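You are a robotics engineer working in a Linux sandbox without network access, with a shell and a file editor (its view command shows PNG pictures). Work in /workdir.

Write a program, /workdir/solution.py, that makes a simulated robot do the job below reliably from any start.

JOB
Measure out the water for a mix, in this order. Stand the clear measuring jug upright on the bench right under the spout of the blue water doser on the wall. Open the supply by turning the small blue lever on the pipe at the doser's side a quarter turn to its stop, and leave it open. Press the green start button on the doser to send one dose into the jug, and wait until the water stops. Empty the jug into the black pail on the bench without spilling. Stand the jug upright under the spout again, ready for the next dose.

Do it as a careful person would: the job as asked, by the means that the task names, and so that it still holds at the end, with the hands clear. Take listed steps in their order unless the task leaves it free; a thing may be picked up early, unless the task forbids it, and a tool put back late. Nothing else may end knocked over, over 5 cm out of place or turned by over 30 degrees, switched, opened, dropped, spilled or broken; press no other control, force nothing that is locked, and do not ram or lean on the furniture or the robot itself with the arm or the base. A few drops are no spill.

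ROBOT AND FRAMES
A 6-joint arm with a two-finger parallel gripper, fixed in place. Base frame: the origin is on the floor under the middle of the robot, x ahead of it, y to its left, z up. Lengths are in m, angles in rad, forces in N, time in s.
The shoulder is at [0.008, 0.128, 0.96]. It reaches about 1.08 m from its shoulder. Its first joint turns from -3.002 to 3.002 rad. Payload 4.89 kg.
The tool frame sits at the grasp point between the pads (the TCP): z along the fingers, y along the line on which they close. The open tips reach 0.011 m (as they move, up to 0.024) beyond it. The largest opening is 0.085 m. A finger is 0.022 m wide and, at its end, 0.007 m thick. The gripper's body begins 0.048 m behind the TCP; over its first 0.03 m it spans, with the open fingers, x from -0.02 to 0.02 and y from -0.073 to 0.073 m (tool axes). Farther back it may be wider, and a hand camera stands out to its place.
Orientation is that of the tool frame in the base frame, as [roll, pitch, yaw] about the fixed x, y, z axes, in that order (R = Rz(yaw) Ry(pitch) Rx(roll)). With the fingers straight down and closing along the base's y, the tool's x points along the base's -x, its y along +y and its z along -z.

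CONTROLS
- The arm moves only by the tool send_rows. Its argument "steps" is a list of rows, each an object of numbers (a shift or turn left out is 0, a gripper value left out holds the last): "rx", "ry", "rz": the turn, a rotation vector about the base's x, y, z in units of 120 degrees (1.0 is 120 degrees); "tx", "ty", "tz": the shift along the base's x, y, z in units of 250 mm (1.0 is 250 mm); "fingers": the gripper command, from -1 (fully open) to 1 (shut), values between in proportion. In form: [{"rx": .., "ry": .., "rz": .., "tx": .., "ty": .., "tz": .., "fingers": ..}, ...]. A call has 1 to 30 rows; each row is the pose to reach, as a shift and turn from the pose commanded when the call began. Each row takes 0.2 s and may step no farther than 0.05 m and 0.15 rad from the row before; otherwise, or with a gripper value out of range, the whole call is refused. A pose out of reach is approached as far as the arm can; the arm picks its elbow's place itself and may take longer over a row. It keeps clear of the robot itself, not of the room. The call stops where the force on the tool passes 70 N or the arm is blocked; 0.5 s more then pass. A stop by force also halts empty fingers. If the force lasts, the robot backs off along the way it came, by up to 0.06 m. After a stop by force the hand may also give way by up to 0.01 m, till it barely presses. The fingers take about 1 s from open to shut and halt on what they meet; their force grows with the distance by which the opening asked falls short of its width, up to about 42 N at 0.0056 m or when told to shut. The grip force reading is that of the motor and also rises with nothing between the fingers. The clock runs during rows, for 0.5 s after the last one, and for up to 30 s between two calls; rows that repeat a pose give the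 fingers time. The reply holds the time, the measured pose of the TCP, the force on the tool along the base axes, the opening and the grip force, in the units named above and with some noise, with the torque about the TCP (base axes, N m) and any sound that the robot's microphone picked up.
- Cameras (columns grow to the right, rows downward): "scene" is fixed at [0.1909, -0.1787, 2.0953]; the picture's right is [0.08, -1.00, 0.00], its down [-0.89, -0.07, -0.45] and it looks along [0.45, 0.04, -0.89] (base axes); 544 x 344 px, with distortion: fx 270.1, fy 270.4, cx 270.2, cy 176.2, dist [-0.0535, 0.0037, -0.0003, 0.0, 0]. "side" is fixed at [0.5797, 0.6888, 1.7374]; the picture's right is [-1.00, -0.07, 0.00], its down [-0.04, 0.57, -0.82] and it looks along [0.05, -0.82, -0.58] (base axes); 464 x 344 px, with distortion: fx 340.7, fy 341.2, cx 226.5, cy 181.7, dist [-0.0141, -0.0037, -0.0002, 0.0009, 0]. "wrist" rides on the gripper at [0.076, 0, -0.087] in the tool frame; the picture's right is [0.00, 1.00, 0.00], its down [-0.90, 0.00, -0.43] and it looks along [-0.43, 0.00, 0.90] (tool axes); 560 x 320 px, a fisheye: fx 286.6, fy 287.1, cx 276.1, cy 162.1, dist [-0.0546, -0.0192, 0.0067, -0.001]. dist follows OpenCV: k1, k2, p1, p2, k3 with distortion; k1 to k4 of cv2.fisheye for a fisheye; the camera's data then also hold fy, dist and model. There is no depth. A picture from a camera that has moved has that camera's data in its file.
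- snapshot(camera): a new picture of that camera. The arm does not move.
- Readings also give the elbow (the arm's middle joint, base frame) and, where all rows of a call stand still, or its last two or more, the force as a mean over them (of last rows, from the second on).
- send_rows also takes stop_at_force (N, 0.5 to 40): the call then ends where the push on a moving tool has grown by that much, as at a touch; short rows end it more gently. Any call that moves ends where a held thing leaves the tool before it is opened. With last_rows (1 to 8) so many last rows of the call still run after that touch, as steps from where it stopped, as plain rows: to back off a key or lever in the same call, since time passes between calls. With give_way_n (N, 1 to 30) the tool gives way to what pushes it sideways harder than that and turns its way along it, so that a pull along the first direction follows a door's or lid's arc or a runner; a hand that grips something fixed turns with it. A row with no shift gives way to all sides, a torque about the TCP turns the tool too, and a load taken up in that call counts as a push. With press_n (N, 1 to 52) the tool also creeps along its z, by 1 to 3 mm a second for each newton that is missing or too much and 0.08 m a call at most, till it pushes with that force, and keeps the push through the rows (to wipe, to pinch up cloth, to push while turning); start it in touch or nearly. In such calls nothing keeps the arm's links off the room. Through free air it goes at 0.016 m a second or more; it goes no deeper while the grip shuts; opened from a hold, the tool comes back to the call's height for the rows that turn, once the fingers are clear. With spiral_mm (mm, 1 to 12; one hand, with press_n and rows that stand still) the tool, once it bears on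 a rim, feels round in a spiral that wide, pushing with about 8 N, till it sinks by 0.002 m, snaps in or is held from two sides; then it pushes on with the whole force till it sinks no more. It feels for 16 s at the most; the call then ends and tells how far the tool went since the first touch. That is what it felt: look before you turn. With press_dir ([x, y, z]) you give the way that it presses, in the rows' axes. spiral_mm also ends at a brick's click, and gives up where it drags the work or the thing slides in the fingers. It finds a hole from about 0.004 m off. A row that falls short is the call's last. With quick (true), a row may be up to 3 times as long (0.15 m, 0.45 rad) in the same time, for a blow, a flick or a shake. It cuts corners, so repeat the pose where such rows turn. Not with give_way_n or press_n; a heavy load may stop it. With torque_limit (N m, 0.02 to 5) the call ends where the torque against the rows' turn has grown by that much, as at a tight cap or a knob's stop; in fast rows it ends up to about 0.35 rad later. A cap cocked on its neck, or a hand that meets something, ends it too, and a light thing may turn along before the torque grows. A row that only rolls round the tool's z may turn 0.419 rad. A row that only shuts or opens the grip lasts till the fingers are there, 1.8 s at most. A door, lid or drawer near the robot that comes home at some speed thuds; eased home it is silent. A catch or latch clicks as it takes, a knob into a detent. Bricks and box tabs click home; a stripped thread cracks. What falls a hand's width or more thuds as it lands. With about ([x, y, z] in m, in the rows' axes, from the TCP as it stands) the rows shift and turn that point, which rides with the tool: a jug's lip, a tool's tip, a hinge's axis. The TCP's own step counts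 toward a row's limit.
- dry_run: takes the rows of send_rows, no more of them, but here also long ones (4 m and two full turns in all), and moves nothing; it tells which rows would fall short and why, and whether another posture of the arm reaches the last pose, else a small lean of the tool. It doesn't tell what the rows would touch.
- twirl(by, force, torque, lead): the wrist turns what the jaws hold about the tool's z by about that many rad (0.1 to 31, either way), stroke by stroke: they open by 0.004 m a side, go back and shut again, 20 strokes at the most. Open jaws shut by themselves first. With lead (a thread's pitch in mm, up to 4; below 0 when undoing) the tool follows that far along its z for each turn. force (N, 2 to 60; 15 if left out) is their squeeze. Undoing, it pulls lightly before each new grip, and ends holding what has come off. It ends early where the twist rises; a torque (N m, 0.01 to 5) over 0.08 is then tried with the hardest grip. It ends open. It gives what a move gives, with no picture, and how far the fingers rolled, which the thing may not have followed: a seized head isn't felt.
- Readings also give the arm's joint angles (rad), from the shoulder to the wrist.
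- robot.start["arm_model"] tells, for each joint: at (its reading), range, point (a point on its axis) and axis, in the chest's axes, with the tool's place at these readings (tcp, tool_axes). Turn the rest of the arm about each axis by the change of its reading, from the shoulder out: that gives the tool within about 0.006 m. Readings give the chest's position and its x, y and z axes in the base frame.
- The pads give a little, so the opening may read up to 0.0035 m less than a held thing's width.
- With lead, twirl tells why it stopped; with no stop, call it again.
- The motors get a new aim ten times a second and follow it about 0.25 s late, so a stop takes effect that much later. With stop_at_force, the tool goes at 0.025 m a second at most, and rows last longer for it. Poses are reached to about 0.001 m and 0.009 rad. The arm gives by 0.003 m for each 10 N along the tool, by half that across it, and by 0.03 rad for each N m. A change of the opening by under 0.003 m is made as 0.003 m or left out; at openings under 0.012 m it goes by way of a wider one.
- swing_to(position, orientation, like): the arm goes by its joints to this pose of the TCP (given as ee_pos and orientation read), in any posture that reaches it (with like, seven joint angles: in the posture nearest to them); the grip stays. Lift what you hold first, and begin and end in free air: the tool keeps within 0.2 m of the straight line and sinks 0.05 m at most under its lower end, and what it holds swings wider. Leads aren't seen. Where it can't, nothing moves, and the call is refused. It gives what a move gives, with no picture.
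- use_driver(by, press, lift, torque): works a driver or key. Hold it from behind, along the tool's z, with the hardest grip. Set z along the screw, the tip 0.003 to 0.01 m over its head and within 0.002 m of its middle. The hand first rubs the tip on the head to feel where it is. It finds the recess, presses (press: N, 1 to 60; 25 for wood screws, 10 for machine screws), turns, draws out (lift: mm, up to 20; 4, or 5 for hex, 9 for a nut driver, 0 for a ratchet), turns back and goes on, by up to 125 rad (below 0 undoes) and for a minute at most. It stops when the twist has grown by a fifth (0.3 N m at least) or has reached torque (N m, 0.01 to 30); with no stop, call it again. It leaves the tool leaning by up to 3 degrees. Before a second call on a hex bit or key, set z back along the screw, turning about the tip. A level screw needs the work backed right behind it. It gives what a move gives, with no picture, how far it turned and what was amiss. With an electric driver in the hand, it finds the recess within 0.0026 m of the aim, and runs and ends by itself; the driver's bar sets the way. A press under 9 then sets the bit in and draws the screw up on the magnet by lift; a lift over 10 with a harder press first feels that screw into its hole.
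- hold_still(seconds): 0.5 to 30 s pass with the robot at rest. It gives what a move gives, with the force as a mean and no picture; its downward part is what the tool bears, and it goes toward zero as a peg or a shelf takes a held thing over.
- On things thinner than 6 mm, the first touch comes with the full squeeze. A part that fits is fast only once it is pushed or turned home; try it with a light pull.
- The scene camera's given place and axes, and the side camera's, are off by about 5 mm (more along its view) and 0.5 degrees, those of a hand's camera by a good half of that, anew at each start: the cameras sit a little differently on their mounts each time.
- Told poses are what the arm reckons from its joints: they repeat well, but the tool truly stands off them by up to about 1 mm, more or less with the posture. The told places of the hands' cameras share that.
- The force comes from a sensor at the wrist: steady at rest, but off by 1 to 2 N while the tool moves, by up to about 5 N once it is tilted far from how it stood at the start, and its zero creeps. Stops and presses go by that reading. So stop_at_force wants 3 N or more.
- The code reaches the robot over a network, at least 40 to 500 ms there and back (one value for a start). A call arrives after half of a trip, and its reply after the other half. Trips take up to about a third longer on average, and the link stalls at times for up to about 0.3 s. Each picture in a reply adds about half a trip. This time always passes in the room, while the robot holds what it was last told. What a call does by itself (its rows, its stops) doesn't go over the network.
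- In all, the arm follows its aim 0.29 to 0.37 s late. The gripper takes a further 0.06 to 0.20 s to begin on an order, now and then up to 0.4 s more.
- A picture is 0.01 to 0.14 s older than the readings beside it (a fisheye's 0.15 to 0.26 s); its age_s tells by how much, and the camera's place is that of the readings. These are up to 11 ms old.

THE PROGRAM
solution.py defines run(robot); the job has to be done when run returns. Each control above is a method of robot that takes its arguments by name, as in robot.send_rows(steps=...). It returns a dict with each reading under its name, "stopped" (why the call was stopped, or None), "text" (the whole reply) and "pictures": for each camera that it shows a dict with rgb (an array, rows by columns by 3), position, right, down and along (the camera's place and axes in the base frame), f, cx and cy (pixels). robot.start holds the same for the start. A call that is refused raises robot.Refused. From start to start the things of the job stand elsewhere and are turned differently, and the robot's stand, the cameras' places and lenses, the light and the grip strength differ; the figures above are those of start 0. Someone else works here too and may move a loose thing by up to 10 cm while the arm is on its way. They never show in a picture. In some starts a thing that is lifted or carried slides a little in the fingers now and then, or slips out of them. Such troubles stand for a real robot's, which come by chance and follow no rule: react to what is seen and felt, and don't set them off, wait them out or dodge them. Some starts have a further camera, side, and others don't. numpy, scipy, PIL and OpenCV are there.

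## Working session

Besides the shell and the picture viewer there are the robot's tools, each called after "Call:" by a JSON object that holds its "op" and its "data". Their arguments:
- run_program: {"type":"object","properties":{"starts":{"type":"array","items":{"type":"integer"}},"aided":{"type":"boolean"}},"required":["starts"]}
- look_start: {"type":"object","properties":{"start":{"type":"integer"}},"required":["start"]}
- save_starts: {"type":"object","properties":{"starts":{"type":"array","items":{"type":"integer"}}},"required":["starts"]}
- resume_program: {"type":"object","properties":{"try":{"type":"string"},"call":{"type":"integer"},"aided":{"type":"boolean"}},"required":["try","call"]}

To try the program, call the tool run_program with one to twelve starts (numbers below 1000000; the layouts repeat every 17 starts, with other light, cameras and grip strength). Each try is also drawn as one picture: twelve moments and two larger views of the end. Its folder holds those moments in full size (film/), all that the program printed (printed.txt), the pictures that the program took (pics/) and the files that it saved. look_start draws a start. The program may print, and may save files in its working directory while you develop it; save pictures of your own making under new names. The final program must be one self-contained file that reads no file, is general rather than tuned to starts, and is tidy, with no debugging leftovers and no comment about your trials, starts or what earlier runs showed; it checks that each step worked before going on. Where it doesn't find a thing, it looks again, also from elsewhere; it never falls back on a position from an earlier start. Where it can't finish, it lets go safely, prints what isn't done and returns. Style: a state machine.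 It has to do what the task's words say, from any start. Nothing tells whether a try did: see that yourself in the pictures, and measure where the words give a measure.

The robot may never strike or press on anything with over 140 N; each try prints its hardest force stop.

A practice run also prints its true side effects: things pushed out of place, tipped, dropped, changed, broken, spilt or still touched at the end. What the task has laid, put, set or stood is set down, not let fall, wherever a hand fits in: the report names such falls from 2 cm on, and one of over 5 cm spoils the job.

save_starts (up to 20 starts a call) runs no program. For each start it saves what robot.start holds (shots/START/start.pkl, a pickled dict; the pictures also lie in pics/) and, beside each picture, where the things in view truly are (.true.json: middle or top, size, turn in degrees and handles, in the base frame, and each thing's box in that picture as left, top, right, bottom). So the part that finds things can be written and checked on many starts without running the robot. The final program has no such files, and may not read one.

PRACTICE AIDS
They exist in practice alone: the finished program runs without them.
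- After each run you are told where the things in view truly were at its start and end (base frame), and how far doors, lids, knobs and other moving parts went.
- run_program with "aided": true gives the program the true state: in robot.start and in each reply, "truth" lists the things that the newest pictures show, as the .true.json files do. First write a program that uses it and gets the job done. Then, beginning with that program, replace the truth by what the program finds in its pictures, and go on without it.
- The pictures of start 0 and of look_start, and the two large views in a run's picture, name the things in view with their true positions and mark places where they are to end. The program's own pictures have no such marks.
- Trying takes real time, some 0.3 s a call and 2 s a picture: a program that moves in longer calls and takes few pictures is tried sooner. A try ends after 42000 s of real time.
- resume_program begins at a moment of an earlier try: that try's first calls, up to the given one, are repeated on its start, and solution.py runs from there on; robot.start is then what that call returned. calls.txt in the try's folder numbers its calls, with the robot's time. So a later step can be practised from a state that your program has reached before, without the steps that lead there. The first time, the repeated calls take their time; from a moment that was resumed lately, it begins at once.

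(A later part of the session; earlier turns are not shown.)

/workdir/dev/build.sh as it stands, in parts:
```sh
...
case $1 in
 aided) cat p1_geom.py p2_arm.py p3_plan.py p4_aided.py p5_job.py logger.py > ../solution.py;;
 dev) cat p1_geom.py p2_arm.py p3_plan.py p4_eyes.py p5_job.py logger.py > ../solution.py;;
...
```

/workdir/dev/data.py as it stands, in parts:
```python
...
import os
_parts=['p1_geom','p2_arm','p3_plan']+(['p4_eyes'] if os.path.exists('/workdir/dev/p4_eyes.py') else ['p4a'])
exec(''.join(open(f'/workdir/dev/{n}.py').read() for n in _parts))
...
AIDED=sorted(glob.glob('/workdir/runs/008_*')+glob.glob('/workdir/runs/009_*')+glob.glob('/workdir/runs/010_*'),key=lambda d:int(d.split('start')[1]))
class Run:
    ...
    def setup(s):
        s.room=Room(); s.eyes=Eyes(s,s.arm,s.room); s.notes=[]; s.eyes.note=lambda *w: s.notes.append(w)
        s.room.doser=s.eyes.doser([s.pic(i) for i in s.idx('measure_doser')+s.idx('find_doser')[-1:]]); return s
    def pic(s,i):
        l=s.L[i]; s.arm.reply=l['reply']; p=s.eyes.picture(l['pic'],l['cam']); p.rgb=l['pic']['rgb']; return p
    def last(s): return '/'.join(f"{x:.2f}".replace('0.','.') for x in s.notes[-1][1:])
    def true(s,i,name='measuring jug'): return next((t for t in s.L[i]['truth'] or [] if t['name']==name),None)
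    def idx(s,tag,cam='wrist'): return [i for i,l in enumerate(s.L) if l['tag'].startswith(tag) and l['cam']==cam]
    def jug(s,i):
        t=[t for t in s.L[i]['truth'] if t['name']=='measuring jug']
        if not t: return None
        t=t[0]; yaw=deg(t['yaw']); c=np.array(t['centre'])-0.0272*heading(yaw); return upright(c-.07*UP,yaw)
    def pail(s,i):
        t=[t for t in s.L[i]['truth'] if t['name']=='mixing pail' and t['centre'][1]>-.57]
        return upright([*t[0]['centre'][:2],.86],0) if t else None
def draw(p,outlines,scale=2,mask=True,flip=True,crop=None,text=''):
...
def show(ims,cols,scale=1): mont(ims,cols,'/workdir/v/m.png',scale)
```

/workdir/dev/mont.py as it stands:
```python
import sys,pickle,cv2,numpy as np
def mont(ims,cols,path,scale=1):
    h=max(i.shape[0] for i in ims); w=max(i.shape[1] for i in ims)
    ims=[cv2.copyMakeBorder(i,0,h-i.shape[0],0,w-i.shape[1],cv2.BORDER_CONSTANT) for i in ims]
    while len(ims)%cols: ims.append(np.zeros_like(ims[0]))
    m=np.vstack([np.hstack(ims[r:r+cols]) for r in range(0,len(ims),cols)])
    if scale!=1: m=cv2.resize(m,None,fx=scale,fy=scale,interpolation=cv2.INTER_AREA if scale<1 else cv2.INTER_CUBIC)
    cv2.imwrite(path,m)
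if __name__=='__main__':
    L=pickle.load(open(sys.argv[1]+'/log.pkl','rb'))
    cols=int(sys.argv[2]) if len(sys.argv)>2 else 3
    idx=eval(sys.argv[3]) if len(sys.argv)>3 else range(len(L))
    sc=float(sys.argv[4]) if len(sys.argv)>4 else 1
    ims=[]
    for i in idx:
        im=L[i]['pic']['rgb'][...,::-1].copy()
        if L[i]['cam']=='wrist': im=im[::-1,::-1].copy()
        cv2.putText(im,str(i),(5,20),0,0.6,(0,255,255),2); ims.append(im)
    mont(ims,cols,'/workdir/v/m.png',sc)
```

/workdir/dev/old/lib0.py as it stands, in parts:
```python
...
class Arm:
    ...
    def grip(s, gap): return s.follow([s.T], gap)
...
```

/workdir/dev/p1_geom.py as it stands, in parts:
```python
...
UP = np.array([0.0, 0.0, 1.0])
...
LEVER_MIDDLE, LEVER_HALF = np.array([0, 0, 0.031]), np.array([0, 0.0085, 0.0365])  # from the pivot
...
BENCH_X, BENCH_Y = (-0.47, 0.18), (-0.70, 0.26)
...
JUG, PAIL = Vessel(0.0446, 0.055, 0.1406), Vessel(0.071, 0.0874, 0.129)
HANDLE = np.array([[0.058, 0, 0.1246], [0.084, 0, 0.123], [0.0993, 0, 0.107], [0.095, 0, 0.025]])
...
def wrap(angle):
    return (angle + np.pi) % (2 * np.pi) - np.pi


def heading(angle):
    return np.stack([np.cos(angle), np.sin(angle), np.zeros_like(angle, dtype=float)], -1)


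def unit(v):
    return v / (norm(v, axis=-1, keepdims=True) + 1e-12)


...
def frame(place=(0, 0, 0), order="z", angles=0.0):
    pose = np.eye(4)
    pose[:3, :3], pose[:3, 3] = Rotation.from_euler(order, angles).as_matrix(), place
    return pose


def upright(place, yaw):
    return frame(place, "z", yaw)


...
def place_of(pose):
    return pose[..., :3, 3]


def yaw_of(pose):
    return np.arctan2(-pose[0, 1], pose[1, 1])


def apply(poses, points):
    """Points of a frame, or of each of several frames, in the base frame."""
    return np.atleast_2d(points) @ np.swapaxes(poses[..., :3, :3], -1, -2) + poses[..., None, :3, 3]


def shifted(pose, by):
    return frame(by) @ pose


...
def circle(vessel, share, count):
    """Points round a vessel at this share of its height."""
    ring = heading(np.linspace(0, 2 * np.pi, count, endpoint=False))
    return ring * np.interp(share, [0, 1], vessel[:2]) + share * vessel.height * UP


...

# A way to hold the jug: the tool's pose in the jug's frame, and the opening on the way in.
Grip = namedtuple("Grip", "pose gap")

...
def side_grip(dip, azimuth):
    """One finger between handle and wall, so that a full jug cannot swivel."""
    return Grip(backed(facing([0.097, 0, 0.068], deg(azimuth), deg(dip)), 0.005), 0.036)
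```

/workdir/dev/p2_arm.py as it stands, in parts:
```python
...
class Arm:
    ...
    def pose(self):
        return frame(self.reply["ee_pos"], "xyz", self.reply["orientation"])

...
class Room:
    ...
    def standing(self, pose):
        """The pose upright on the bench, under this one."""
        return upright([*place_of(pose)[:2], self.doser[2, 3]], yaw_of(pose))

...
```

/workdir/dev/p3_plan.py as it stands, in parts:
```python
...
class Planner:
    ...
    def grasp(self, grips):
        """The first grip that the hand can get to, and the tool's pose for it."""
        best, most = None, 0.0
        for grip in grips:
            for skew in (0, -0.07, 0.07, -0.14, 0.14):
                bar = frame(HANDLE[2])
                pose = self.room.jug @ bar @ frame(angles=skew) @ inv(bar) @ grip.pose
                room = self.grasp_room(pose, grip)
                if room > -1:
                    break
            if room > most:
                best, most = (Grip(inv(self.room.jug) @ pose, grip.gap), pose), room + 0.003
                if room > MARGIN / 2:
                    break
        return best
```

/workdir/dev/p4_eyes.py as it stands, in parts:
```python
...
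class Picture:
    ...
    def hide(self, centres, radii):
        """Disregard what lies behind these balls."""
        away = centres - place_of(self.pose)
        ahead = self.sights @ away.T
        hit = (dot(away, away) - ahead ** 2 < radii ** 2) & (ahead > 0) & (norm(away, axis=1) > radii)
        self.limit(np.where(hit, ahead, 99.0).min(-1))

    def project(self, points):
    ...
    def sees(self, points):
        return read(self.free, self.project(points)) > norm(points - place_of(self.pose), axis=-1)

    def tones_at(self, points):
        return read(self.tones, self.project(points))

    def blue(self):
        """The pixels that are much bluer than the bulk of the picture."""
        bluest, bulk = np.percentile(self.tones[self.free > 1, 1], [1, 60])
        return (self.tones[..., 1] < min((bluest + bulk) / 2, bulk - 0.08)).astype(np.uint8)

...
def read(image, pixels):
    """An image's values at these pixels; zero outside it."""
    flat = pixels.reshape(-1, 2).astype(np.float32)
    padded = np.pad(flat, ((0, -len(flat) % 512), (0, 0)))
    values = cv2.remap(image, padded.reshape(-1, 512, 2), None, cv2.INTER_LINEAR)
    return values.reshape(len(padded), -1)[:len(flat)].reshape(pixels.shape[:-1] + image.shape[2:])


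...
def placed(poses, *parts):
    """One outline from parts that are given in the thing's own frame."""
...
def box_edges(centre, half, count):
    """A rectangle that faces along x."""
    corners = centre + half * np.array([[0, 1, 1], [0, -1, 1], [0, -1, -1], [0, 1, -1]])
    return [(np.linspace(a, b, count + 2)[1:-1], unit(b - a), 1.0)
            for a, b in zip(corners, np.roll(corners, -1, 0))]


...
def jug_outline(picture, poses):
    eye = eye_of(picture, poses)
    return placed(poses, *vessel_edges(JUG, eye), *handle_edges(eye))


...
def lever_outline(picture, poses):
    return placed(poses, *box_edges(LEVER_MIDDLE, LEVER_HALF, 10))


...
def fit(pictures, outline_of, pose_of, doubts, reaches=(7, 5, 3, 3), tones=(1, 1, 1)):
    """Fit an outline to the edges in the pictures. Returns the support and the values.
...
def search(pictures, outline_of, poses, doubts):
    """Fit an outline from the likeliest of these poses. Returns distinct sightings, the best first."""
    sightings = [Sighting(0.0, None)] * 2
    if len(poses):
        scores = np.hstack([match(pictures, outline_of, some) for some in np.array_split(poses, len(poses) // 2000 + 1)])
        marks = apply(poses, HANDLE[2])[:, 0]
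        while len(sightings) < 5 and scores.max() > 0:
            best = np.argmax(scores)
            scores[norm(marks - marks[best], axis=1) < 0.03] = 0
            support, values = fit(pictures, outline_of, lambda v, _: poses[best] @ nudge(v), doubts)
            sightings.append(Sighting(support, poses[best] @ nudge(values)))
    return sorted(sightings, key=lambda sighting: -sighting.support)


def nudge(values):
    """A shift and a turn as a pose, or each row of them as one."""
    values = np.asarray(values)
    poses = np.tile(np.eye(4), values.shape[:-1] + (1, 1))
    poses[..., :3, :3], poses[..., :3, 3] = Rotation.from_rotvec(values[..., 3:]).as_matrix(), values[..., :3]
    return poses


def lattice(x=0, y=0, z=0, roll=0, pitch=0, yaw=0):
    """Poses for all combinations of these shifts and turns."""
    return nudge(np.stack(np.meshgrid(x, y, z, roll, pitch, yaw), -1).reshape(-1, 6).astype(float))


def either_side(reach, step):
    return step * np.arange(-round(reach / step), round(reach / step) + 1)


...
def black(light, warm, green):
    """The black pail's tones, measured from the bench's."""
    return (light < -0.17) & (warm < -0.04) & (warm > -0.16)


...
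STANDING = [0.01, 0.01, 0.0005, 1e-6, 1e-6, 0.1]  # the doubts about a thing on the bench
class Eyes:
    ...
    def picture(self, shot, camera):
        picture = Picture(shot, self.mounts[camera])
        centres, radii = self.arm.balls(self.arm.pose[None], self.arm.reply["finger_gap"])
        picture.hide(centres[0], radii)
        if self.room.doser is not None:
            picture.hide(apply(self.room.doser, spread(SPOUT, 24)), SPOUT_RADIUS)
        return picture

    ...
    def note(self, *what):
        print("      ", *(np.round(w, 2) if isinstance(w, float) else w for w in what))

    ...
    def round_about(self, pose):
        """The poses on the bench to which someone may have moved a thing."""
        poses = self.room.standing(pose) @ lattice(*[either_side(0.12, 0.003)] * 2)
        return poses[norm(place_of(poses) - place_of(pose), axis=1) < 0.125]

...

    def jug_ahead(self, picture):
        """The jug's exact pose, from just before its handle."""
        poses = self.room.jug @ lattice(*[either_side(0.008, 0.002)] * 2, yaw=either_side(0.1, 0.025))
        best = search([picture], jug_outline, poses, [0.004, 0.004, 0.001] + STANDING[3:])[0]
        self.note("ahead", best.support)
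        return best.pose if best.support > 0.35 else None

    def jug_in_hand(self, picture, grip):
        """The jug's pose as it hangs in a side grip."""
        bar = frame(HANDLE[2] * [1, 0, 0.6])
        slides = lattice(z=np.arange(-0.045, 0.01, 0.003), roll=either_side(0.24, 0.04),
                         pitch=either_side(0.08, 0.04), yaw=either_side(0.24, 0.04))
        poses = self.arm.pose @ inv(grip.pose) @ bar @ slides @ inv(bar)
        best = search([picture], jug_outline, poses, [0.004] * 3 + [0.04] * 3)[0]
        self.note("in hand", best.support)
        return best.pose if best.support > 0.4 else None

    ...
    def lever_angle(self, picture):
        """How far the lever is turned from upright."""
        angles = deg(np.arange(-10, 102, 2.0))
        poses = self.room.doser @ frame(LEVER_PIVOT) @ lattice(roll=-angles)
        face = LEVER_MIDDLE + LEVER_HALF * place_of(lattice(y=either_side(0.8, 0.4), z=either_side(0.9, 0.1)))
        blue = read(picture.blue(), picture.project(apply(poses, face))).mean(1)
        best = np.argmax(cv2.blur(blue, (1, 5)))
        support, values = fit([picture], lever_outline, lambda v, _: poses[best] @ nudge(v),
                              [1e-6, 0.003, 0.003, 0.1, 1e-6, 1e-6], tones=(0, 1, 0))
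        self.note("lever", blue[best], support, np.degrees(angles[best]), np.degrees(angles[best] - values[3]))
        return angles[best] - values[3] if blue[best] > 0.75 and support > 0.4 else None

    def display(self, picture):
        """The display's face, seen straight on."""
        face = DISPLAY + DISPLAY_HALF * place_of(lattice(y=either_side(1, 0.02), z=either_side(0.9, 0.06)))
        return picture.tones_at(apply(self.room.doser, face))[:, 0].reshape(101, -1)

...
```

```bash
cd /workdir/dev && python3 - <<'E'
s=open('p4_eyes.py').read()
a=s.index("        face = LEVER_MIDDLE + LEVER_HALF"); b=s.index("    def display(self")
s=s[:a]+'''        face = LEVER_MIDDLE + LEVER_HALF * place_of(lattice(y=either_side(0.8, 0.4), z=either_side(0.9, 0.1)))
        on, ahead = (read(picture.blue(), picture.project(apply(poses, points))).mean(1)
                     for points in (face, face + LEVER_HALF * [0, 2, 0]))
        best = np.argmax(on - ahead)
        support, values = fit([picture], lever_outline, lambda v, _: poses[best] @ nudge(v),
                              [1e-6, 0.003, 0.003, 0.1, 1e-6, 1e-6], tones=(0, 1, 0))
        self.note("lever", on[best], support, np.degrees(angles[best]), np.degrees(angles[best] - values[3]))
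        return angles[best] - values[3] if on[best] > 0.7 and support > 0.5 else None

'''+s[b:]
s=s.replace('''    return placed(poses, *box_edges(LEVER_MIDDLE, LEVER_HALF, 10))''','''    """The lever's flank that leads as it opens."""
    return placed(poses, box_edges(LEVER_MIDDLE, LEVER_HALF, 20)[3])''')
open('p4_eyes.py','w').write(s)
E
cat > /tmp/v12.py <<'E'
exec(open('/workdir/dev/data.py').read())
rng=np.random.default_rng(0)
def herr(P,T):
    if P is None: return 'NONE'
    return f"{norm(apply(P,HANDLE[2])-apply(T,HANDLE[2]))*1e3:.0f},{np.degrees(wrap(yaw_of(P)-yaw_of(T))):.0f}"
for d in AIDED:
    r=Run(d).setup(); E=r.eyes; row=[]; t=time.time()
    for i in r.idx('open_supply'): a=E.lever_angle(r.pic(i)); row+=['L',r.last()]
    for tag in ('take_empty','lift_full'):
        for i in r.idx(tag)[1:3]:
            p=r.pic(i); T=r.jug(i)
            if T is None: continue
            r.room.jug=r.room.standing(T@upright([*rng.normal(0,.003,2),0],rng.normal(0,.04))); j=E.jug_ahead(p); row+=['|',r.last(),herr(j,T)]
            w=[]
            for k in range(6):
                r.room.jug=r.room.standing(T@upright(heading(rng.uniform(0,7))*rng.uniform(.025,.1),rng.normal(0,.2))); j=E.jug_ahead(p); w.append(r.notes[-1][1])
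            row+=[f"w{max(w):.2f}"]
    print(r.name[9:],' '.join(row),round(time.time()-t,1))
E
python3 /tmp/v12.py
```

```text
0 L 1.00/.90/.00/-.29 L 1.00/.90/88.00/89.17 | .64 2,0 w0.34 | .55 4,-1 w0.31 | .75 3,1 w0.36 | .67 9,-4 w0.33 1.3
1 L 1.00/.86/.00/-.86 L .98/.90/88.00/89.24 | .58 2,-0 w0.25 | .57 2,0 w0.22 | .75 4,1 w0.34 | .66 4,1 w0.37 1.3
2 L 1.00/.90/2.00/.34 L .93/.90/84.00/89.30 | .62 4,0 w0.23 | .54 3,-0 w0.30 | .69 4,-2 w0.42 | .67 8,-5 w0.34 1.3
3 L .99/.89/.00/-.53 L 1.00/.90/88.00/89.59 | .62 2,-1 w0.33 | .56 3,-1 w0.38 | .72 2,1 w0.50 | .67 2,1 w0.47 1.3
4 L 1.00/.90/.00/-.10 L .99/.90/86.00/89.57 | .66 9,-5 w0.53 | .64 3,0 w0.42 | .69 2,0 w0.44 | .67 3,1 w0.35 1.3
5 L .99/.89/2.00/-.70 L 1.00/.90/86.00/89.22 | .62 1,-0 w0.25 | .57 2,-1 w0.29 | .60 4,2 w0.46 | .64 5,-2 w0.42 1.4
6 L .99/.90/.00/-.80 L 1.00/.90/88.00/89.49 | .64 5,0 w0.27 | .57 4,0 w0.30 | .74 4,2 w0.48 | .65 3,0 w0.32 1.3
7 L 1.00/.83/.00/-1.08 L .95/.90/86.00/88.92 | .60 2,0 w0.36 | .49 2,-0 w0.30 | .75 2,2 w0.38 | .67 2,1 w0.43 1.3
8 L 1.00/.87/.00/-.50 L .91/.90/84.00/88.89 | .60 1,1 w0.29 | .61 1,0 w0.34 | .71 1,2 w0.49 | .65 3,1 w0.36 1.3
9 L .99/.88/2.00/-.29 L .95/.90/86.00/89.19 | .65 4,0 w0.29 | .60 4,0 w0.34 | .68 6,0 w0.68 | .67 7,0 w0.40 1.4
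10 L .99/.87/2.00/-.61 L .98/.90/86.00/89.72 | .57 1,-1 w0.41 | .53 5,2 w0.34 | .74 2,1 w0.36 | .64 10,-4 w0.35 1.4
11 L .99/.88/.00/-.29 L .96/.90/84.00/89.30 | .63 2,0 w0.25 | .55 5,-0 w0.34 | .73 2,1 w0.72 | .64 9,-4 w0.43 1.4
12 L 1.00/.88/.00/-.50 L .96/.90/84.00/89.48 | .72 3,1 w0.23 | .65 2,0 w0.31 | .65 8,1 w0.32 | .61 4,-4 w0.26 1.4
13 L .99/.90/.00/-.94 L 1.00/.90/88.00/89.14 | .58 1,-0 w0.20 | .62 1,-0 w0.31 | .73 4,1 w0.48 | .64 5,1 w0.33 1.6
14 L .99/.86/.00/-.74 L .95/.90/84.00/89.24 | .67 5,-1 w0.26 | .58 4,-0 w0.30 | .70 2,0 w0.43 | .64 4,-1 w0.35 1.6
15 L .98/.82/.00/-.34 L .94/.90/84.00/88.59 | .61 3,0 w0.25 | .55 2,1 w0.28 | .70 4,1 w0.51 | .62 5,1 w0.38 1.5
16 L .99/.83/2.00/-.33 L .96/.90/86.00/89.02 | .59 2,-0 w0.22 | .60 1,-0 w0.24 | .73 1,1 w0.36 | .66 3,1 w0.43 1.6
```

```bash
cd /workdir/dev && python3 - <<'E'
s=open('p4_eyes.py').read()
a=s.index("    def jug_ahead"); b=s.index("    def jug_in_hand")
s=s[:a]+'''    def jug_ahead(self, picture):
        """The jug's exact pose, from just before its handle; None if it has been moved."""
        poses = self.room.jug @ lattice(*[either_side(0.006, 0.0015)] * 2)
        best = search([picture], jug_outline, poses, [0.002, 0.002, 0.001, 1e-6, 1e-6, 0.01])[0]
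        if best.support < 0.42:
            self.note("ahead", best.support, 0.)
            return None
        handle = search([picture], handle_outline, best.pose[None], [0.001] * 3 + [1e-6] * 3)[0]
        self.note("ahead", best.support, handle.support)
        return best.pose if handle.support > 0.35 else None

'''+s[b:]
open('p4_eyes.py','w').write(s)
E
cat > /tmp/v12.py <<'E'
exec(open('/workdir/dev/data.py').read())
rng=np.random.default_rng(0)
def herr(P,T):
    if P is None: return 'NONE'
    return f"{norm(apply(P,HANDLE[2])-apply(T,HANDLE[2]))*1e3:.0f},{np.degrees(wrap(yaw_of(P)-yaw_of(T))):.0f}"
for d in AIDED:
    r=Run(d).setup(); E=r.eyes; row=[]; t=time.time()
    for tag in ('take_empty','lift_full'):
        for i in r.idx(tag)[1:3]:
            p=r.pic(i); T=r.jug(i)
            if T is None: continue
            r.room.jug=r.room.standing(T@upright([*rng.normal(0,.002,2),0],rng.normal(0,.015))); j=E.jug_ahead(p); row+=['|',r.last(),herr(j,T)]
            w=[]
            for k in range(16):
                r.room.jug=r.room.standing(T@upright(heading(rng.uniform(0,7))*rng.uniform(.02,.06),rng.normal(0,.2))); j=E.jug_ahead(p)
                if j is not None and norm(apply(j,HANDLE[2])-apply(T,HANDLE[2]))>.01: w.append(r.last()+'@'+herr(j,T))
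            row+=w
    print(r.name[9:],' '.join(row),round(time.time()-t,1))
E
python3 /tmp/v12.py
```

```text
0 | .63/.64 2,0 | .56/.71 4,0 | .75/.73 2,1 .58/.77@19,-7 .43/.38@43,16 .47/.40@48,13 .45/.41@32,14 | .66/.68 1,0 1.4
1 | .57/.63 2,-0 | .56/.76 2,-0 | .73/.70 3,0 .47/.43@18,-3 .50/.51@13,7 | .64/.66 3,0 1.4
2 | .67/.67 4,0 | .54/.66 3,-1 | .69/.68 5,0 .44/.49@20,1 .42/.40@42,7 | .68/.72 3,-1 .42/.57@16,-11 1.4
3 | .53/.71 2,1 | .47/.65 5,1 | .74/.72 4,0 .52/.49@34,13 .44/.42@53,-1 .45/.56@36,-12 | .68/.63 1,1 1.4
4 | .63/.75 3,-0 .42/.45@19,2 .42/.52@15,-1 | .63/.64 3,0 | .70/.68 2,-0 .44/.44@37,-5 | .66/.73 4,-1 .57/.55@22,-10 1.4
5 | .62/.68 1,-0 | .56/.70 2,-0 | .59/.69 2,1 | .66/.64 5,-1 1.3
6 | .63/.64 4,-0 | .55/.73 4,-1 | .72/.72 2,0 .49/.77@12,1 | .64/.61 3,0 1.3
7 | .60/.74 3,0 | .45/.65 2,-0 | .73/.71 2,1 .46/.39@20,-0 .42/.45@31,3 | .66/.67 3,1 .44/.63@21,2 1.4
8 | .61/.67 2,-0 | .60/.73 1,0 | .65/.70 4,-1 .47/.75@55,-8 .45/.69@71,-11 | .65/.70 3,-1 .42/.47@21,-14 .53/.71@11,-1 .48/.57@53,-26 1.4
9 | .64/.68 4,0 | .59/.77 4,-0 | .68/.72 4,-1 .45/.46@17,-8 .44/.46@36,9 | .67/.68 6,-0 .43/.58@20,-2 .46/.52@17,-6 .44/.57@36,-10 1.5
10 | .56/.64 1,-0 | .55/.68 1,-0 | .70/.69 3,0 .45/.39@41,12 .44/.39@15,-6 .43/.36@23,4 | .65/.63 2,1 1.4
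11 | .62/.74 2,-0 | .56/.71 4,1 | .71/.73 2,0 .43/.60@45,-6 .46/.37@35,7 | .63/.67 3,-1 1.3
12 | .70/.79 2,0 | .61/.79 2,-1 | .65/.73 6,0 | .65/.62 4,-1 1.4
13 | .57/.65 1,-0 | .62/.70 1,0 | .73/.70 2,0 .45/.37@26,4 .47/.70@57,-11 .45/.39@26,4 | .63/.58 3,0 1.4
14 | .65/.71 5,-0 | .57/.73 4,1 | .70/.68 2,1 .44/.47@14,-8 .44/.70@59,-10 | .64/.63 5,1 .44/.56@16,-3 1.4
15 | .60/.59 3,0 | .55/.70 2,1 | .69/.69 3,1 .45/.43@44,6 .42/.50@20,-7 | .63/.63 4,0 .42/.41@42,11 1.3
16 | .59/.57 2,-0 | .54/.75 2,-0 | .70/.73 3,-0 .50/.50@31,-3 .49/.49@37,-5 | .64/.63 2,0 1.5
```

```bash
cd /workdir/dev && python3 - <<'E'
s=open('p4_eyes.py').read()
a=s.index("    def jug_ahead"); b=s.index("    def jug_in_hand")
s=s[:a]+'''    def jug_ahead(self, picture):
        """The jug's exact pose, from just before its handle; None if it has been moved."""
        poses = self.room.jug @ lattice(*[either_side(0.006, 0.0015)] * 2)
        here = search([picture], jug_outline, poses, [0.002, 0.002, 0.001, 1e-6, 1e-6, 0.01])[0]
        elsewhere = search([picture], jug_outline, self.round_about(self.room.jug), STANDING)[0]
        self.note("ahead", here.support, elsewhere.support, apart(here.pose, elsewhere.pose))
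        if here.support < 0.4 or (elsewhere.support > here.support + 0.08 and apart(here.pose, elsewhere.pose) > 0.012):
            return None
        return here.pose

'''+s[b:]
open('p4_eyes.py','w').write(s)
s=open('p1_geom.py').read()
s=s.replace('''def apply(poses''','''def apart(one, other):
    return norm(place_of(one) - place_of(other), axis=-1)


def apply(poses''')
open('p1_geom.py','w').write(s)
E
sed -i 's/range(16)/range(8)/' /tmp/v12.py; python3 /tmp/v12.py
```

```text
0 | .63/.63/.00 2,0 | .56/.57/.00 4,-0 | .75/.74/.00 2,1 | .65/.66/.00 3,-1 10.7
1 | .58/.58/.00 2,-0 | .56/.57/.00 2,1 | .72/.74/.00 3,0 | .62/.66/.00 4,-1 9.3
2 | .61/.66/.00 4,-0 | .50/.54/.00 3,1 | .68/.68/.00 6,1 | .68/.68/.00 3,-1 7.5
3 | .61/.61/.00 2,-0 | .56/.54/.00 3,-1 | .73/.72/.00 3,1 | .64/.62/.00 6,-1 7.6
4 | .65/.66/.00 4,-1 | .64/.63/.00 2,-1 | .69/.70/.00 2,1 | .67/.65/.00 3,1 7.5
5 | .58/.61/.00 1,1 | .54/.56/.00 2,0 | .63/.63/.00 4,-0 .45/.63/.01@20,-7 | .67/.68/.00 3,0 7.7
6 | .63/.64/.00 5,0 | .48/.45/.00 4,-0 | .68/.73/.00 4,-1 | .65/.64/.00 3,1 7.4
7 | .60/.60/.00 3,0 | .49/.49/.00 1,0 | .68/.71/.00 6,-0 | .64/.65/.00 5,-1 6.7
8 | .63/.62/.00 2,0 | .61/.59/.00 1,-0 | .65/.72/.00 4,-1 | .64/.64/.00 3,-0 6.8
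9 | .63/.63/.00 4,-0 | .60/.59/.00 4,0 | .70/.69/.00 6,0 | .67/.67/.00 7,0 7.2
10 | .52/.55/.00 3,1 | .52/.51/.00 5,2 | .70/.69/.00 2,0 .56/.59/.00@11,9 | .63/.60/.00 3,-0 7.0
11 | .63/.63/.00 2,0 | .54/.56/.00 5,-1 | .72/.69/.00 2,1 | .65/.64/.00 1,0 7.5
12 | .71/.72/.00 2,0 | .65/.65/.00 2,0 | .66/.65/.00 8,1 | .64/.65/.00 5,-0 7.4
13 | .57/.58/.00 1,-0 | .62/.62/.00 1,-0 | .72/.74/.00 4,1 | .62/.62/.00 2,-2 6.9
14 | .68/.68/.00 5,-1 | .59/.59/.00 4,0 | .70/.70/.00 2,-0 | .64/.64/.00 4,1 7.7
15 | .59/.61/.00 3,0 | .53/.53/.00 2,1 | .70/.69/.00 3,1 .52/.46/.02@18,-22 | .62/.61/.00 4,0 8.3
16 | .60/.60/.00 2,0 | .53/.57/.00 2,-0 | .73/.70/.00 2,0 .56/.71/.01@22,-8 | .64/.63/.00 2,0 .42/.56/.01@53,-26 8.5
```

```bash
cd /workdir/dev && python3 - <<'E'
s=open('p4_eyes.py').read()
s=s.replace('''        self.note("ahead", here.support, elsewhere.support, apart(here.pose, elsewhere.pose))
        if here.support < 0.4 or (elsewhere.support > here.support + 0.08 and apart(here.pose, elsewhere.pose) > 0.012):
            return None
        return here.pose
''','''        self.note("ahead", here.support, elsewhere.support)
        if here.support < 0.4:
            return None
        moved = elsewhere.support > here.support + 0.08 and apart(here.pose @ BAR, elsewhere.pose @ BAR) > 0.012
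        return None if moved else here.pose
''')
s=s.replace('''        marks = apply(poses, HANDLE[2])[:, 0]
''','''        marks = poses @ BAR
''').replace("scores[norm(marks - marks[best], axis=1) < 0.03] = 0","scores[apart(marks, marks[best]) < 0.03] = 0")
s=s.replace("        bar = frame(HANDLE[2] * [1, 0, 0.6])\n","").replace("inv(grip.pose) @ bar @ slides @ inv(bar)","inv(grip.pose) @ BAR @ slides @ inv(BAR)")
s=s.replace("poses[norm(place_of(poses) - place_of(pose), axis=1) < 0.125]","poses[apart(poses, self.room.standing(pose)) < 0.125]")
open('p4_eyes.py','w').write(s)
s=open('p1_geom.py').read()
s=s.replace("\n# A way to hold the jug:","BAR = frame([0.097, 0, 0.075])  # the middle of the handle's upright part\n\n# A way to hold the jug:")
open('p1_geom.py','w').write(s)
s=open('p3_plan.py').read()
s=s.replace("                bar = frame(HANDLE[2])\n","").replace("@ bar @ frame(angles=skew) @ inv(bar)","@ BAR @ frame(angles=skew) @ inv(BAR)")
open('p3_plan.py','w').write(s)
E
cat > /tmp/v13.py <<'E'
exec(open('/workdir/dev/data.py').read())
G=side_grip(40,-110); ims=[]
for d in AIDED:
    r=Run(d).setup(); E=r.eyes; row=[]; t=time.time()
    for i in r.idx('lift_full')[-1:]+r.idx('pour')[1:]+r.idx('stand_jug')[-1:]:
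        p=r.pic(i); T=r.true(i); j=E.jug_in_hand(p,G); N=r.arm.pose@inv(G.pose)
        if T is None or j is None: row+=['|',r.last(),'none' if j is None else '?']; continue
        e=lambda j: norm(apply(j,[.0272,0,.07])[0]-T['centre'])*1e3
        tilt=lambda j: np.degrees(np.arccos(j[2,2]))
        row+=['|',r.last(),f"{e(N):.0f}>{e(j):.0f} t{tilt(N)-T['tilt']:.0f}>{tilt(j)-T['tilt']:.0f}"]
        if d in AIDED[:12:4]: ims.append(draw(p,[jug_outline(p,j)],1,mask=False,text=r.name[9:]))
    print(r.name[9:],' '.join(row),round(time.time()-t,1))
show(ims,6,.58)
E
python3 /tmp/v13.py
```

```text
0 | .65 4>2 t-3>-1 | .64 4>2 t-3>-1 | .68 3>1 t-3>-1 | .70 4>1 t-3>-0 | .62 3>2 t-3>-1 | .69 3>2 t-3>-0 3.4
1 | .65 3>2 t-3>1 | .64 4>2 t-3>-1 | .65 3>2 t-3>0 | .69 3>2 t-3>0 | .64 9>2 t-9>-1 | .57 10>3 t-11>-2 3.4
2 | .66 3>4 t-3>0 | .67 3>5 t-3>-0 | .69 3>5 t-3>-0 | .67 2>5 t-2>1 | .67 3>4 t-3>-0 | .68 3>4 t-3>-0 3.4
3 | .69 4>5 t-4>0 | .68 5>4 t-3>1 | .68 6>4 t-3>1 | .67 6>4 t-4>-1 | .67 6>4 t-4>1 | .69 5>5 t-5>-0 3.5
4 | .70 3>2 t-3>1 | .54 3>0 t-3>2 | .69 4>1 t-3>1 | .70 4>2 t-3>0 | .65 3>1 t-3>-0 | .69 4>2 t-3>0 3.6
5 | .70 4>4 t-3>1 | .68 4>3 t-3>0 | .69 5>2 t-4>1 | .73 4>3 t-3>0 | .66 3>4 t-3>0 | .69 3>4 t-3>1 3.6
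6 | .62 3>3 t-3>-0 | .68 5>3 t-3>0 | .66 4>3 t-3>0 | .63 5>4 t-3>0 | .65 4>3 t-3>0 | .65 3>3 t-3>-1 3.5
7 | .68 3>4 t-3>-0 | .70 3>5 t-3>-0 | .63 4>5 t-3>0 | .62 3>7 t-3>-1 | .62 5>5 t-4>-1 | .69 5>4 t-4>-0 3.2
8 | .69 3>3 t-4>-1 | .69 5>2 t-6>-1 | .69 5>2 t-4>1 | .67 5>2 t-4>1 | .68 5>2 t-5>-1 | .70 6>2 t-5>1 3.1
9 | .67 3>5 t-3>1 | .62 5>5 t-4>0 | .65 5>5 t-3>1 | .68 5>5 t-4>-0 | .63 4>5 t-4>0 | .68 4>5 t-3>1 3.3
10 | .68 3>3 t-2>1 | .68 6>3 t-5>-0 | .66 6>3 t-4>1 | .60 8>4 t-5>-1 | .65 8>3 t-8>-0 | .68 8>3 t-8>-0 3.3
11 | .67 4>1 t-3>-1 | .63 4>2 t-3>-1 | .67 5>2 t-3>0 | .71 4>1 t-3>0 | .63 4>1 t-3>-1 | .67 4>1 t-3>-1 3.4
12 | .68 4>4 t-3>0 | .69 4>4 t-3>0 | .62 4>4 t-3>1 | .67 3>2 t-3>0 | .68 3>3 t-3>0 | .68 6>4 t-5>0 3.5
13 | .65 4>2 t-2>0 | .64 3>3 t-3>-0 | .66 4>2 t-3>-1 | .69 3>2 t-3>-0 | .65 4>3 t-3>-1 | .63 4>3 t-3>-2 3.1
14 | .68 3>2 t-3>0 | .53 3>1 t-3>-0 | .66 3>2 t-3>1 | .67 2>2 t-3>1 | .53 3>1 t-3>-1 | .65 4>2 t-3>-1 3.0
15 | .63 13>3 t-6>0 | .54 14>3 t-10>-1 | .66 13>4 t-6>-0 | .70 14>2 t-5>0 | .50 16>3 t-14>-1 | .28 none 3.0
16 | .66 3>3 t-3>0 | .65 3>3 t-3>0 | .63 4>2 t-3>0 | .71 5>2 t-2>1 | .64 3>3 t-3>1 | .67 3>3 t-3>0 3.0
```

View /workdir/v/m.png

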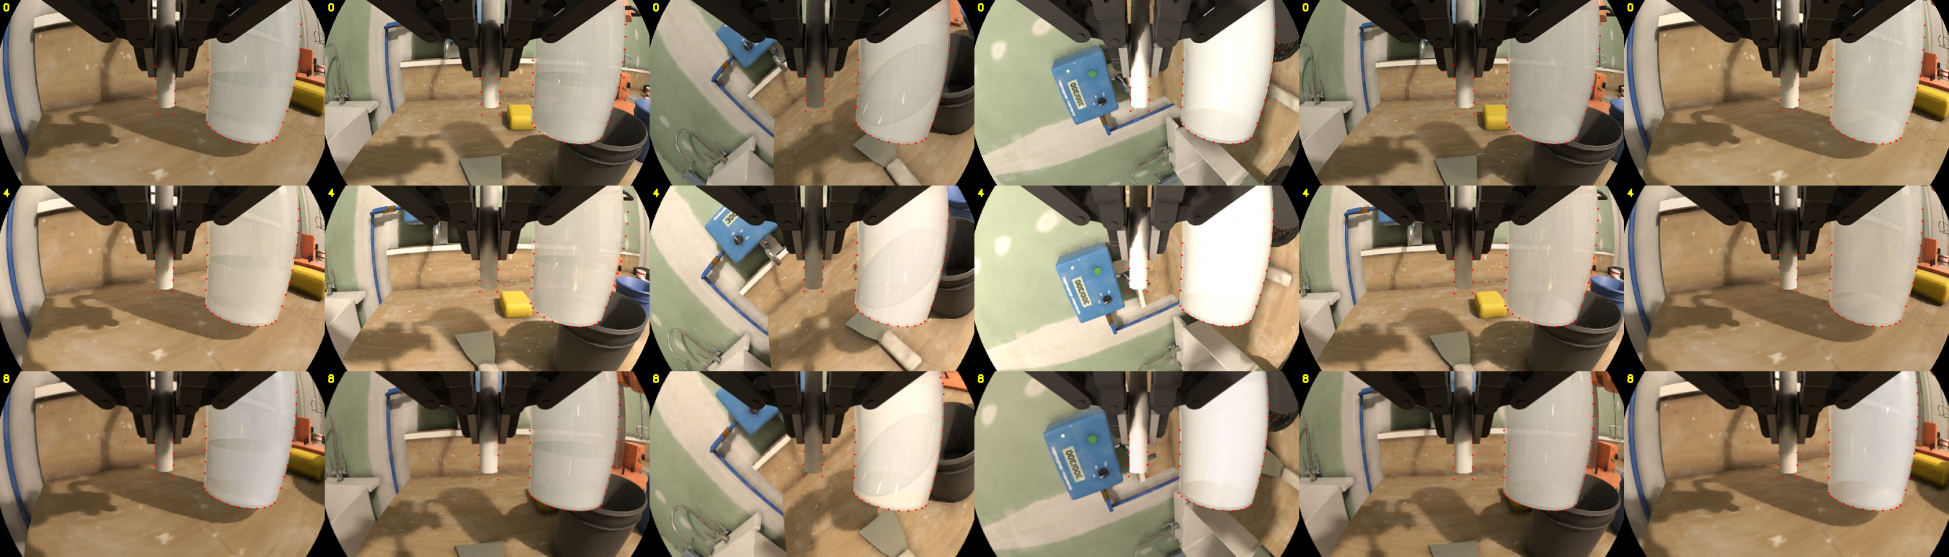

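```bash
cd /workdir/dev && cat > /tmp/v14.py <<'E'
exec(open('/workdir/dev/data.py').read())
G=side_grip(40,-110); ims=[]; rng=np.random.default_rng(0)
def err(P,T): return f"{norm(place_of(P)[:2]-place_of(T)[:2])*1e3:.0f}"
def s(pics,near,T):
    a,b=search(pics,pail_outline,E.round_about(near),STANDING)[:2]
    return f"{a.support:.2f}/{b.support:.2f}@{err(a.pose,T) if a.pose is not None else '-'}".replace('0.','.')
for d in AIDED:
    r=Run(d).setup(); E=r.eyes; row=[]; t=time.time()
    i=r.idx('survey')[0]; P=E.pail([r.pic(i)]); sc=r.pic(i+1)
    rough=search([sc],pail_outline,P@lattice(*[either_side(.03,.003)]*2),STANDING)[0]
    a,b=[unit((apply(q,PAIL.height*UP)[0]-place_of(sc.pose))@sc.pose[:3,:3]) for q in (rough.pose,P)]
    E.mounts['scene']=nudge([0,0,0,*np.cross(a,b)]); row+=[f"{rough.support:.2f}"]
    for i in r.idx('pour')[:3]:
        T=r.pail(i); T=P if T is None else T
        p,q=r.pic(i),r.pic(i+1); j=r.arm.pose@inv(G.pose)
        for x in (p,q): x.hide(apply(j,np.linspace(.015,.125,5)[:,None]*UP),np.linspace(.052,.06,5))
        near=shifted(T,heading(rng.uniform(0,7))*.08)
        row+=['|',s([p],near,T),s([q],near,T),s([p,q],near,T)]
    print(r.name[9:],' '.join(row),round(time.time()-t,1))
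E
python3 /tmp/v14.py
```

```text
0 0.71 | .00/.00@- .80/.59@4 .72/.54@4 | .63/.34@6 .72/.70@2 .63/.41@5 | .45/.37@3 .71/.67@2 .62/.55@3 1.8
1 0.73 | .31/.31@201 .75/.75@146 .67/.65@2 | .59/.39@8 .74/.65@7 .61/.41@7 | .45/.34@129 .72/.68@8 .61/.58@5 1.9
2 0.82 | .00/.00@- .83/.52@2 .71/.45@2 | .45/.39@9 .80/.45@2 .57/.46@3 | .39/.36@6 .79/.51@2 .61/.42@2 1.9
3 0.79 | .34/.30@165 .80/.63@1 .69/.52@1 | .55/.51@12 .79/.64@2 .69/.46@2 | .45/.44@2 .76/.63@2 .64/.54@2 1.9
4 0.83 | .34/.34@202 .83/.76@1 .72/.66@1 | .52/.38@5 .80/.68@1 .63/.49@3 | .41/.37@3 .79/.77@2 .67/.66@3 2.1
5 0.79 | .36/.29@103 .81/.60@4 .70/.46@4 | .64/.45@5 .76/.51@6 .69/.45@6 | .45/.38@5 .73/.73@8 .64/.33@6 2.0
6 0.78 | .00/.00@- .79/.70@4 .71/.63@4 | .57/.37@5 .80/.56@9 .69/.44@6 | .52/.34@5 .76/.72@9 .68/.56@7 2.2
7 0.79 | .41/.37@152 .78/.66@4 .67/.58@4 | .57/.36@12 .78/.49@4 .64/.41@5 | .38/.33@6 .77/.52@4 .62/.43@5 2.2
8 0.72 | .00/.00@- .75/.63@3 .68/.58@3 | .54/.41@11 .71/.51@2 .62/.41@2 | .39/.39@2 .72/.56@1 .60/.48@2 2.2
9 0.81 | .00/.00@- .80/.76@2 .71/.65@2 | .58/.48@6 .81/.58@3 .66/.50@4 | .44/.39@147 .81/.54@3 .68/.48@4 2.1
10 0.82 | .51/.41@182 .82/.71@1 .71/.61@1 | .62/.35@12 .79/.54@1 .67/.40@3 | .36/.35@77 .78/.61@1 .65/.52@2 2.3
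11 0.82 | .49/.45@177 .82/.53@3 .71/.46@3 | .55/.38@12 .78/.47@3 .69/.43@4 | .37/.34@4 .79/.51@3 .64/.41@3 2.2
12 0.69 | .00/.00@- .69/.48@4 .63/.43@4 | .49/.34@5 .73/.53@8 .67/.40@8 | .43/.35@5 .72/.52@8 .63/.45@5 2.2
13 0.79 | .00/.00@- .79/.67@4 .69/.59@4 | .59/.33@8 .78/.69@5 .64/.41@8 | .44/.41@6 .73/.46@6 .62/.40@6 2.2
14 0.80 | .00/.00@- .80/.77@1 .72/.69@1 | .48/.42@8 .77/.76@6 .66/.45@7 | .37/.29@121 .76/.75@6 .65/.45@5 2.2
15 0.83 | .37/.34@192 .83/.75@2 .75/.67@2 | .48/.37@9 .79/.63@4 .67/.52@4 | .46/.31@95 .80/.78@4 .69/.54@3 2.1
16 0.82 | .45/.39@176 .81/.63@1 .70/.55@1 | .62/.49@5 .79/.48@1 .66/.39@4 | .38/.37@147 .78/.54@2 .60/.44@3 2.1
```

```bash
cd /workdir/dev && cat > /tmp/v14.py <<'E'
exec(open('/workdir/dev/data.py').read())
G=side_grip(40,-110); ims=[]; rng=np.random.default_rng(0)
def err(P,T): return f"{norm(place_of(P)[:2]-place_of(T)[:2])*1e3:.0f}"
def frac(p,T):
    poses = r.room.doser @ lattice(np.arange(*BENCH_X, 0.012), np.arange(*BENCH_Y, 0.012))
    bench = place_of(poses)[p.sees(place_of(poses))]
    pts=apply(T, np.vstack([circle(PAIL, share, 8) for share in (0.1, 0.55, 1)]) * [0.75, 0.75, 1])
    tn=p.tones_at(pts)-np.median(p.tones_at(bench),0); v=p.sees(pts); allt.append(tn[v]); return f"{black(*tn[v].T).sum()}/{v.sum()}"
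allt=[]
for d in AIDED:
    r=Run(d).setup(); E=r.eyes; row=[]; t=time.time()
    i=r.idx('survey')[0]; P=E.pail([r.pic(i)]); sc=r.pic(i+1)
    rough=search([sc],pail_outline,P@lattice(*[either_side(.03,.003)]*2),STANDING)[0]
    a,b=[unit((apply(q,PAIL.height*UP)[0]-place_of(sc.pose))@sc.pose[:3,:3]) for q in (rough.pose,P)]
    E.mounts['scene']=nudge([0,0,0,*np.cross(a,b)]); row+=[f"{rough.support:.2f}"]
    for i in r.idx('pour')[:3]:
        T=r.pail(i); T=P if T is None else T
        p,q=r.pic(i),r.pic(i+1); j=r.arm.pose@inv(G.pose)
        for x in (p,q): x.hide(apply(j,np.linspace(.015,.125,5)[:,None]*UP),np.linspace(.052,.06,5))
        f=E.pail([q,p])
        row+=['|',r.last(),'NONE' if f is None else err(f,T),frac(q,T)]
    print(r.name[9:],' '.join(row),round(time.time()-t,1))
print(np.percentile(np.vstack(allt),[1,5,25,50,75,95,99],axis=0))
E
python3 /tmp/v14.py
```

```text
0 0.71 | .72/.53 3 21/24 | .63/.47 5 14/17 | .63/.41 2 11/14 0.6
1 0.73 | .67/.45 3 20/24 | .61/.46 7 18/22 | .62/.46 6 16/20 0.6
2 0.82 | .72/.40 2 23/24 | .57/.42 3 13/19 | .61/.40 2 12/18 0.5
3 0.79 | .70/.69 1 22/24 | .69/.38 3 18/21 | .64/.42 2 15/18 0.6
4 0.83 | .72/.72 1 18/24 | .63/.40 3 14/20 | .67/.41 3 12/18 0.6
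5 0.79 | .70/.40 5 24/24 | .70/.40 6 14/15 | .63/.36 6 12/13 0.6
6 0.78 | .72/.59 4 24/24 | .70/.36 6 18/18 | .68/.45 6 15/15 0.6
7 0.79 | .66/.47 4 19/24 | .64/.44 4 17/23 | .64/.42 5 13/19 0.5
8 0.72 | .67/.43 3 24/24 | .62/.42 2 12/13 | .60/.45 2 12/12 0.5
9 0.81 | .71/.55 2 18/24 | .70/.48 3 11/17 | .68/.47 4 10/16 0.5
10 0.82 | .71/.49 1 22/24 | .67/.39 3 16/22 | .65/.40 2 14/19 0.6
11 0.82 | .71/.44 2 21/24 | .67/.33 3 12/18 | .64/.44 3 11/17 0.7
12 0.69 | .63/.49 4 24/24 | .67/.45 8 12/12 | .62/.46 5 10/10 0.6
13 0.79 | .69/.61 4 22/24 | .64/.34 8 16/18 | .62/.34 6 13/15 0.6
14 0.80 | .72/.67 1 20/24 | .65/.46 7 11/15 | .64/.41 5 11/14 0.6
15 0.83 | .75/.70 2 24/24 | .69/.52 4 13/15 | .69/.53 3 14/14 0.7
16 0.82 | .71/.61 1 22/24 | .67/.44 4 19/21 | .61/.43 3 17/18 0.6
[[-0.5037 -0.1028 -0.0145]
 [-0.4756 -0.0982 -0.0113]
 [-0.4367 -0.0921 -0.007 ]
 [-0.4006 -0.0862 -0.0036]
 [-0.2102 -0.0795  0.0014]
 [-0.1408 -0.0715  0.0103]
 [-0.1132 -0.0629  0.0163]]
```

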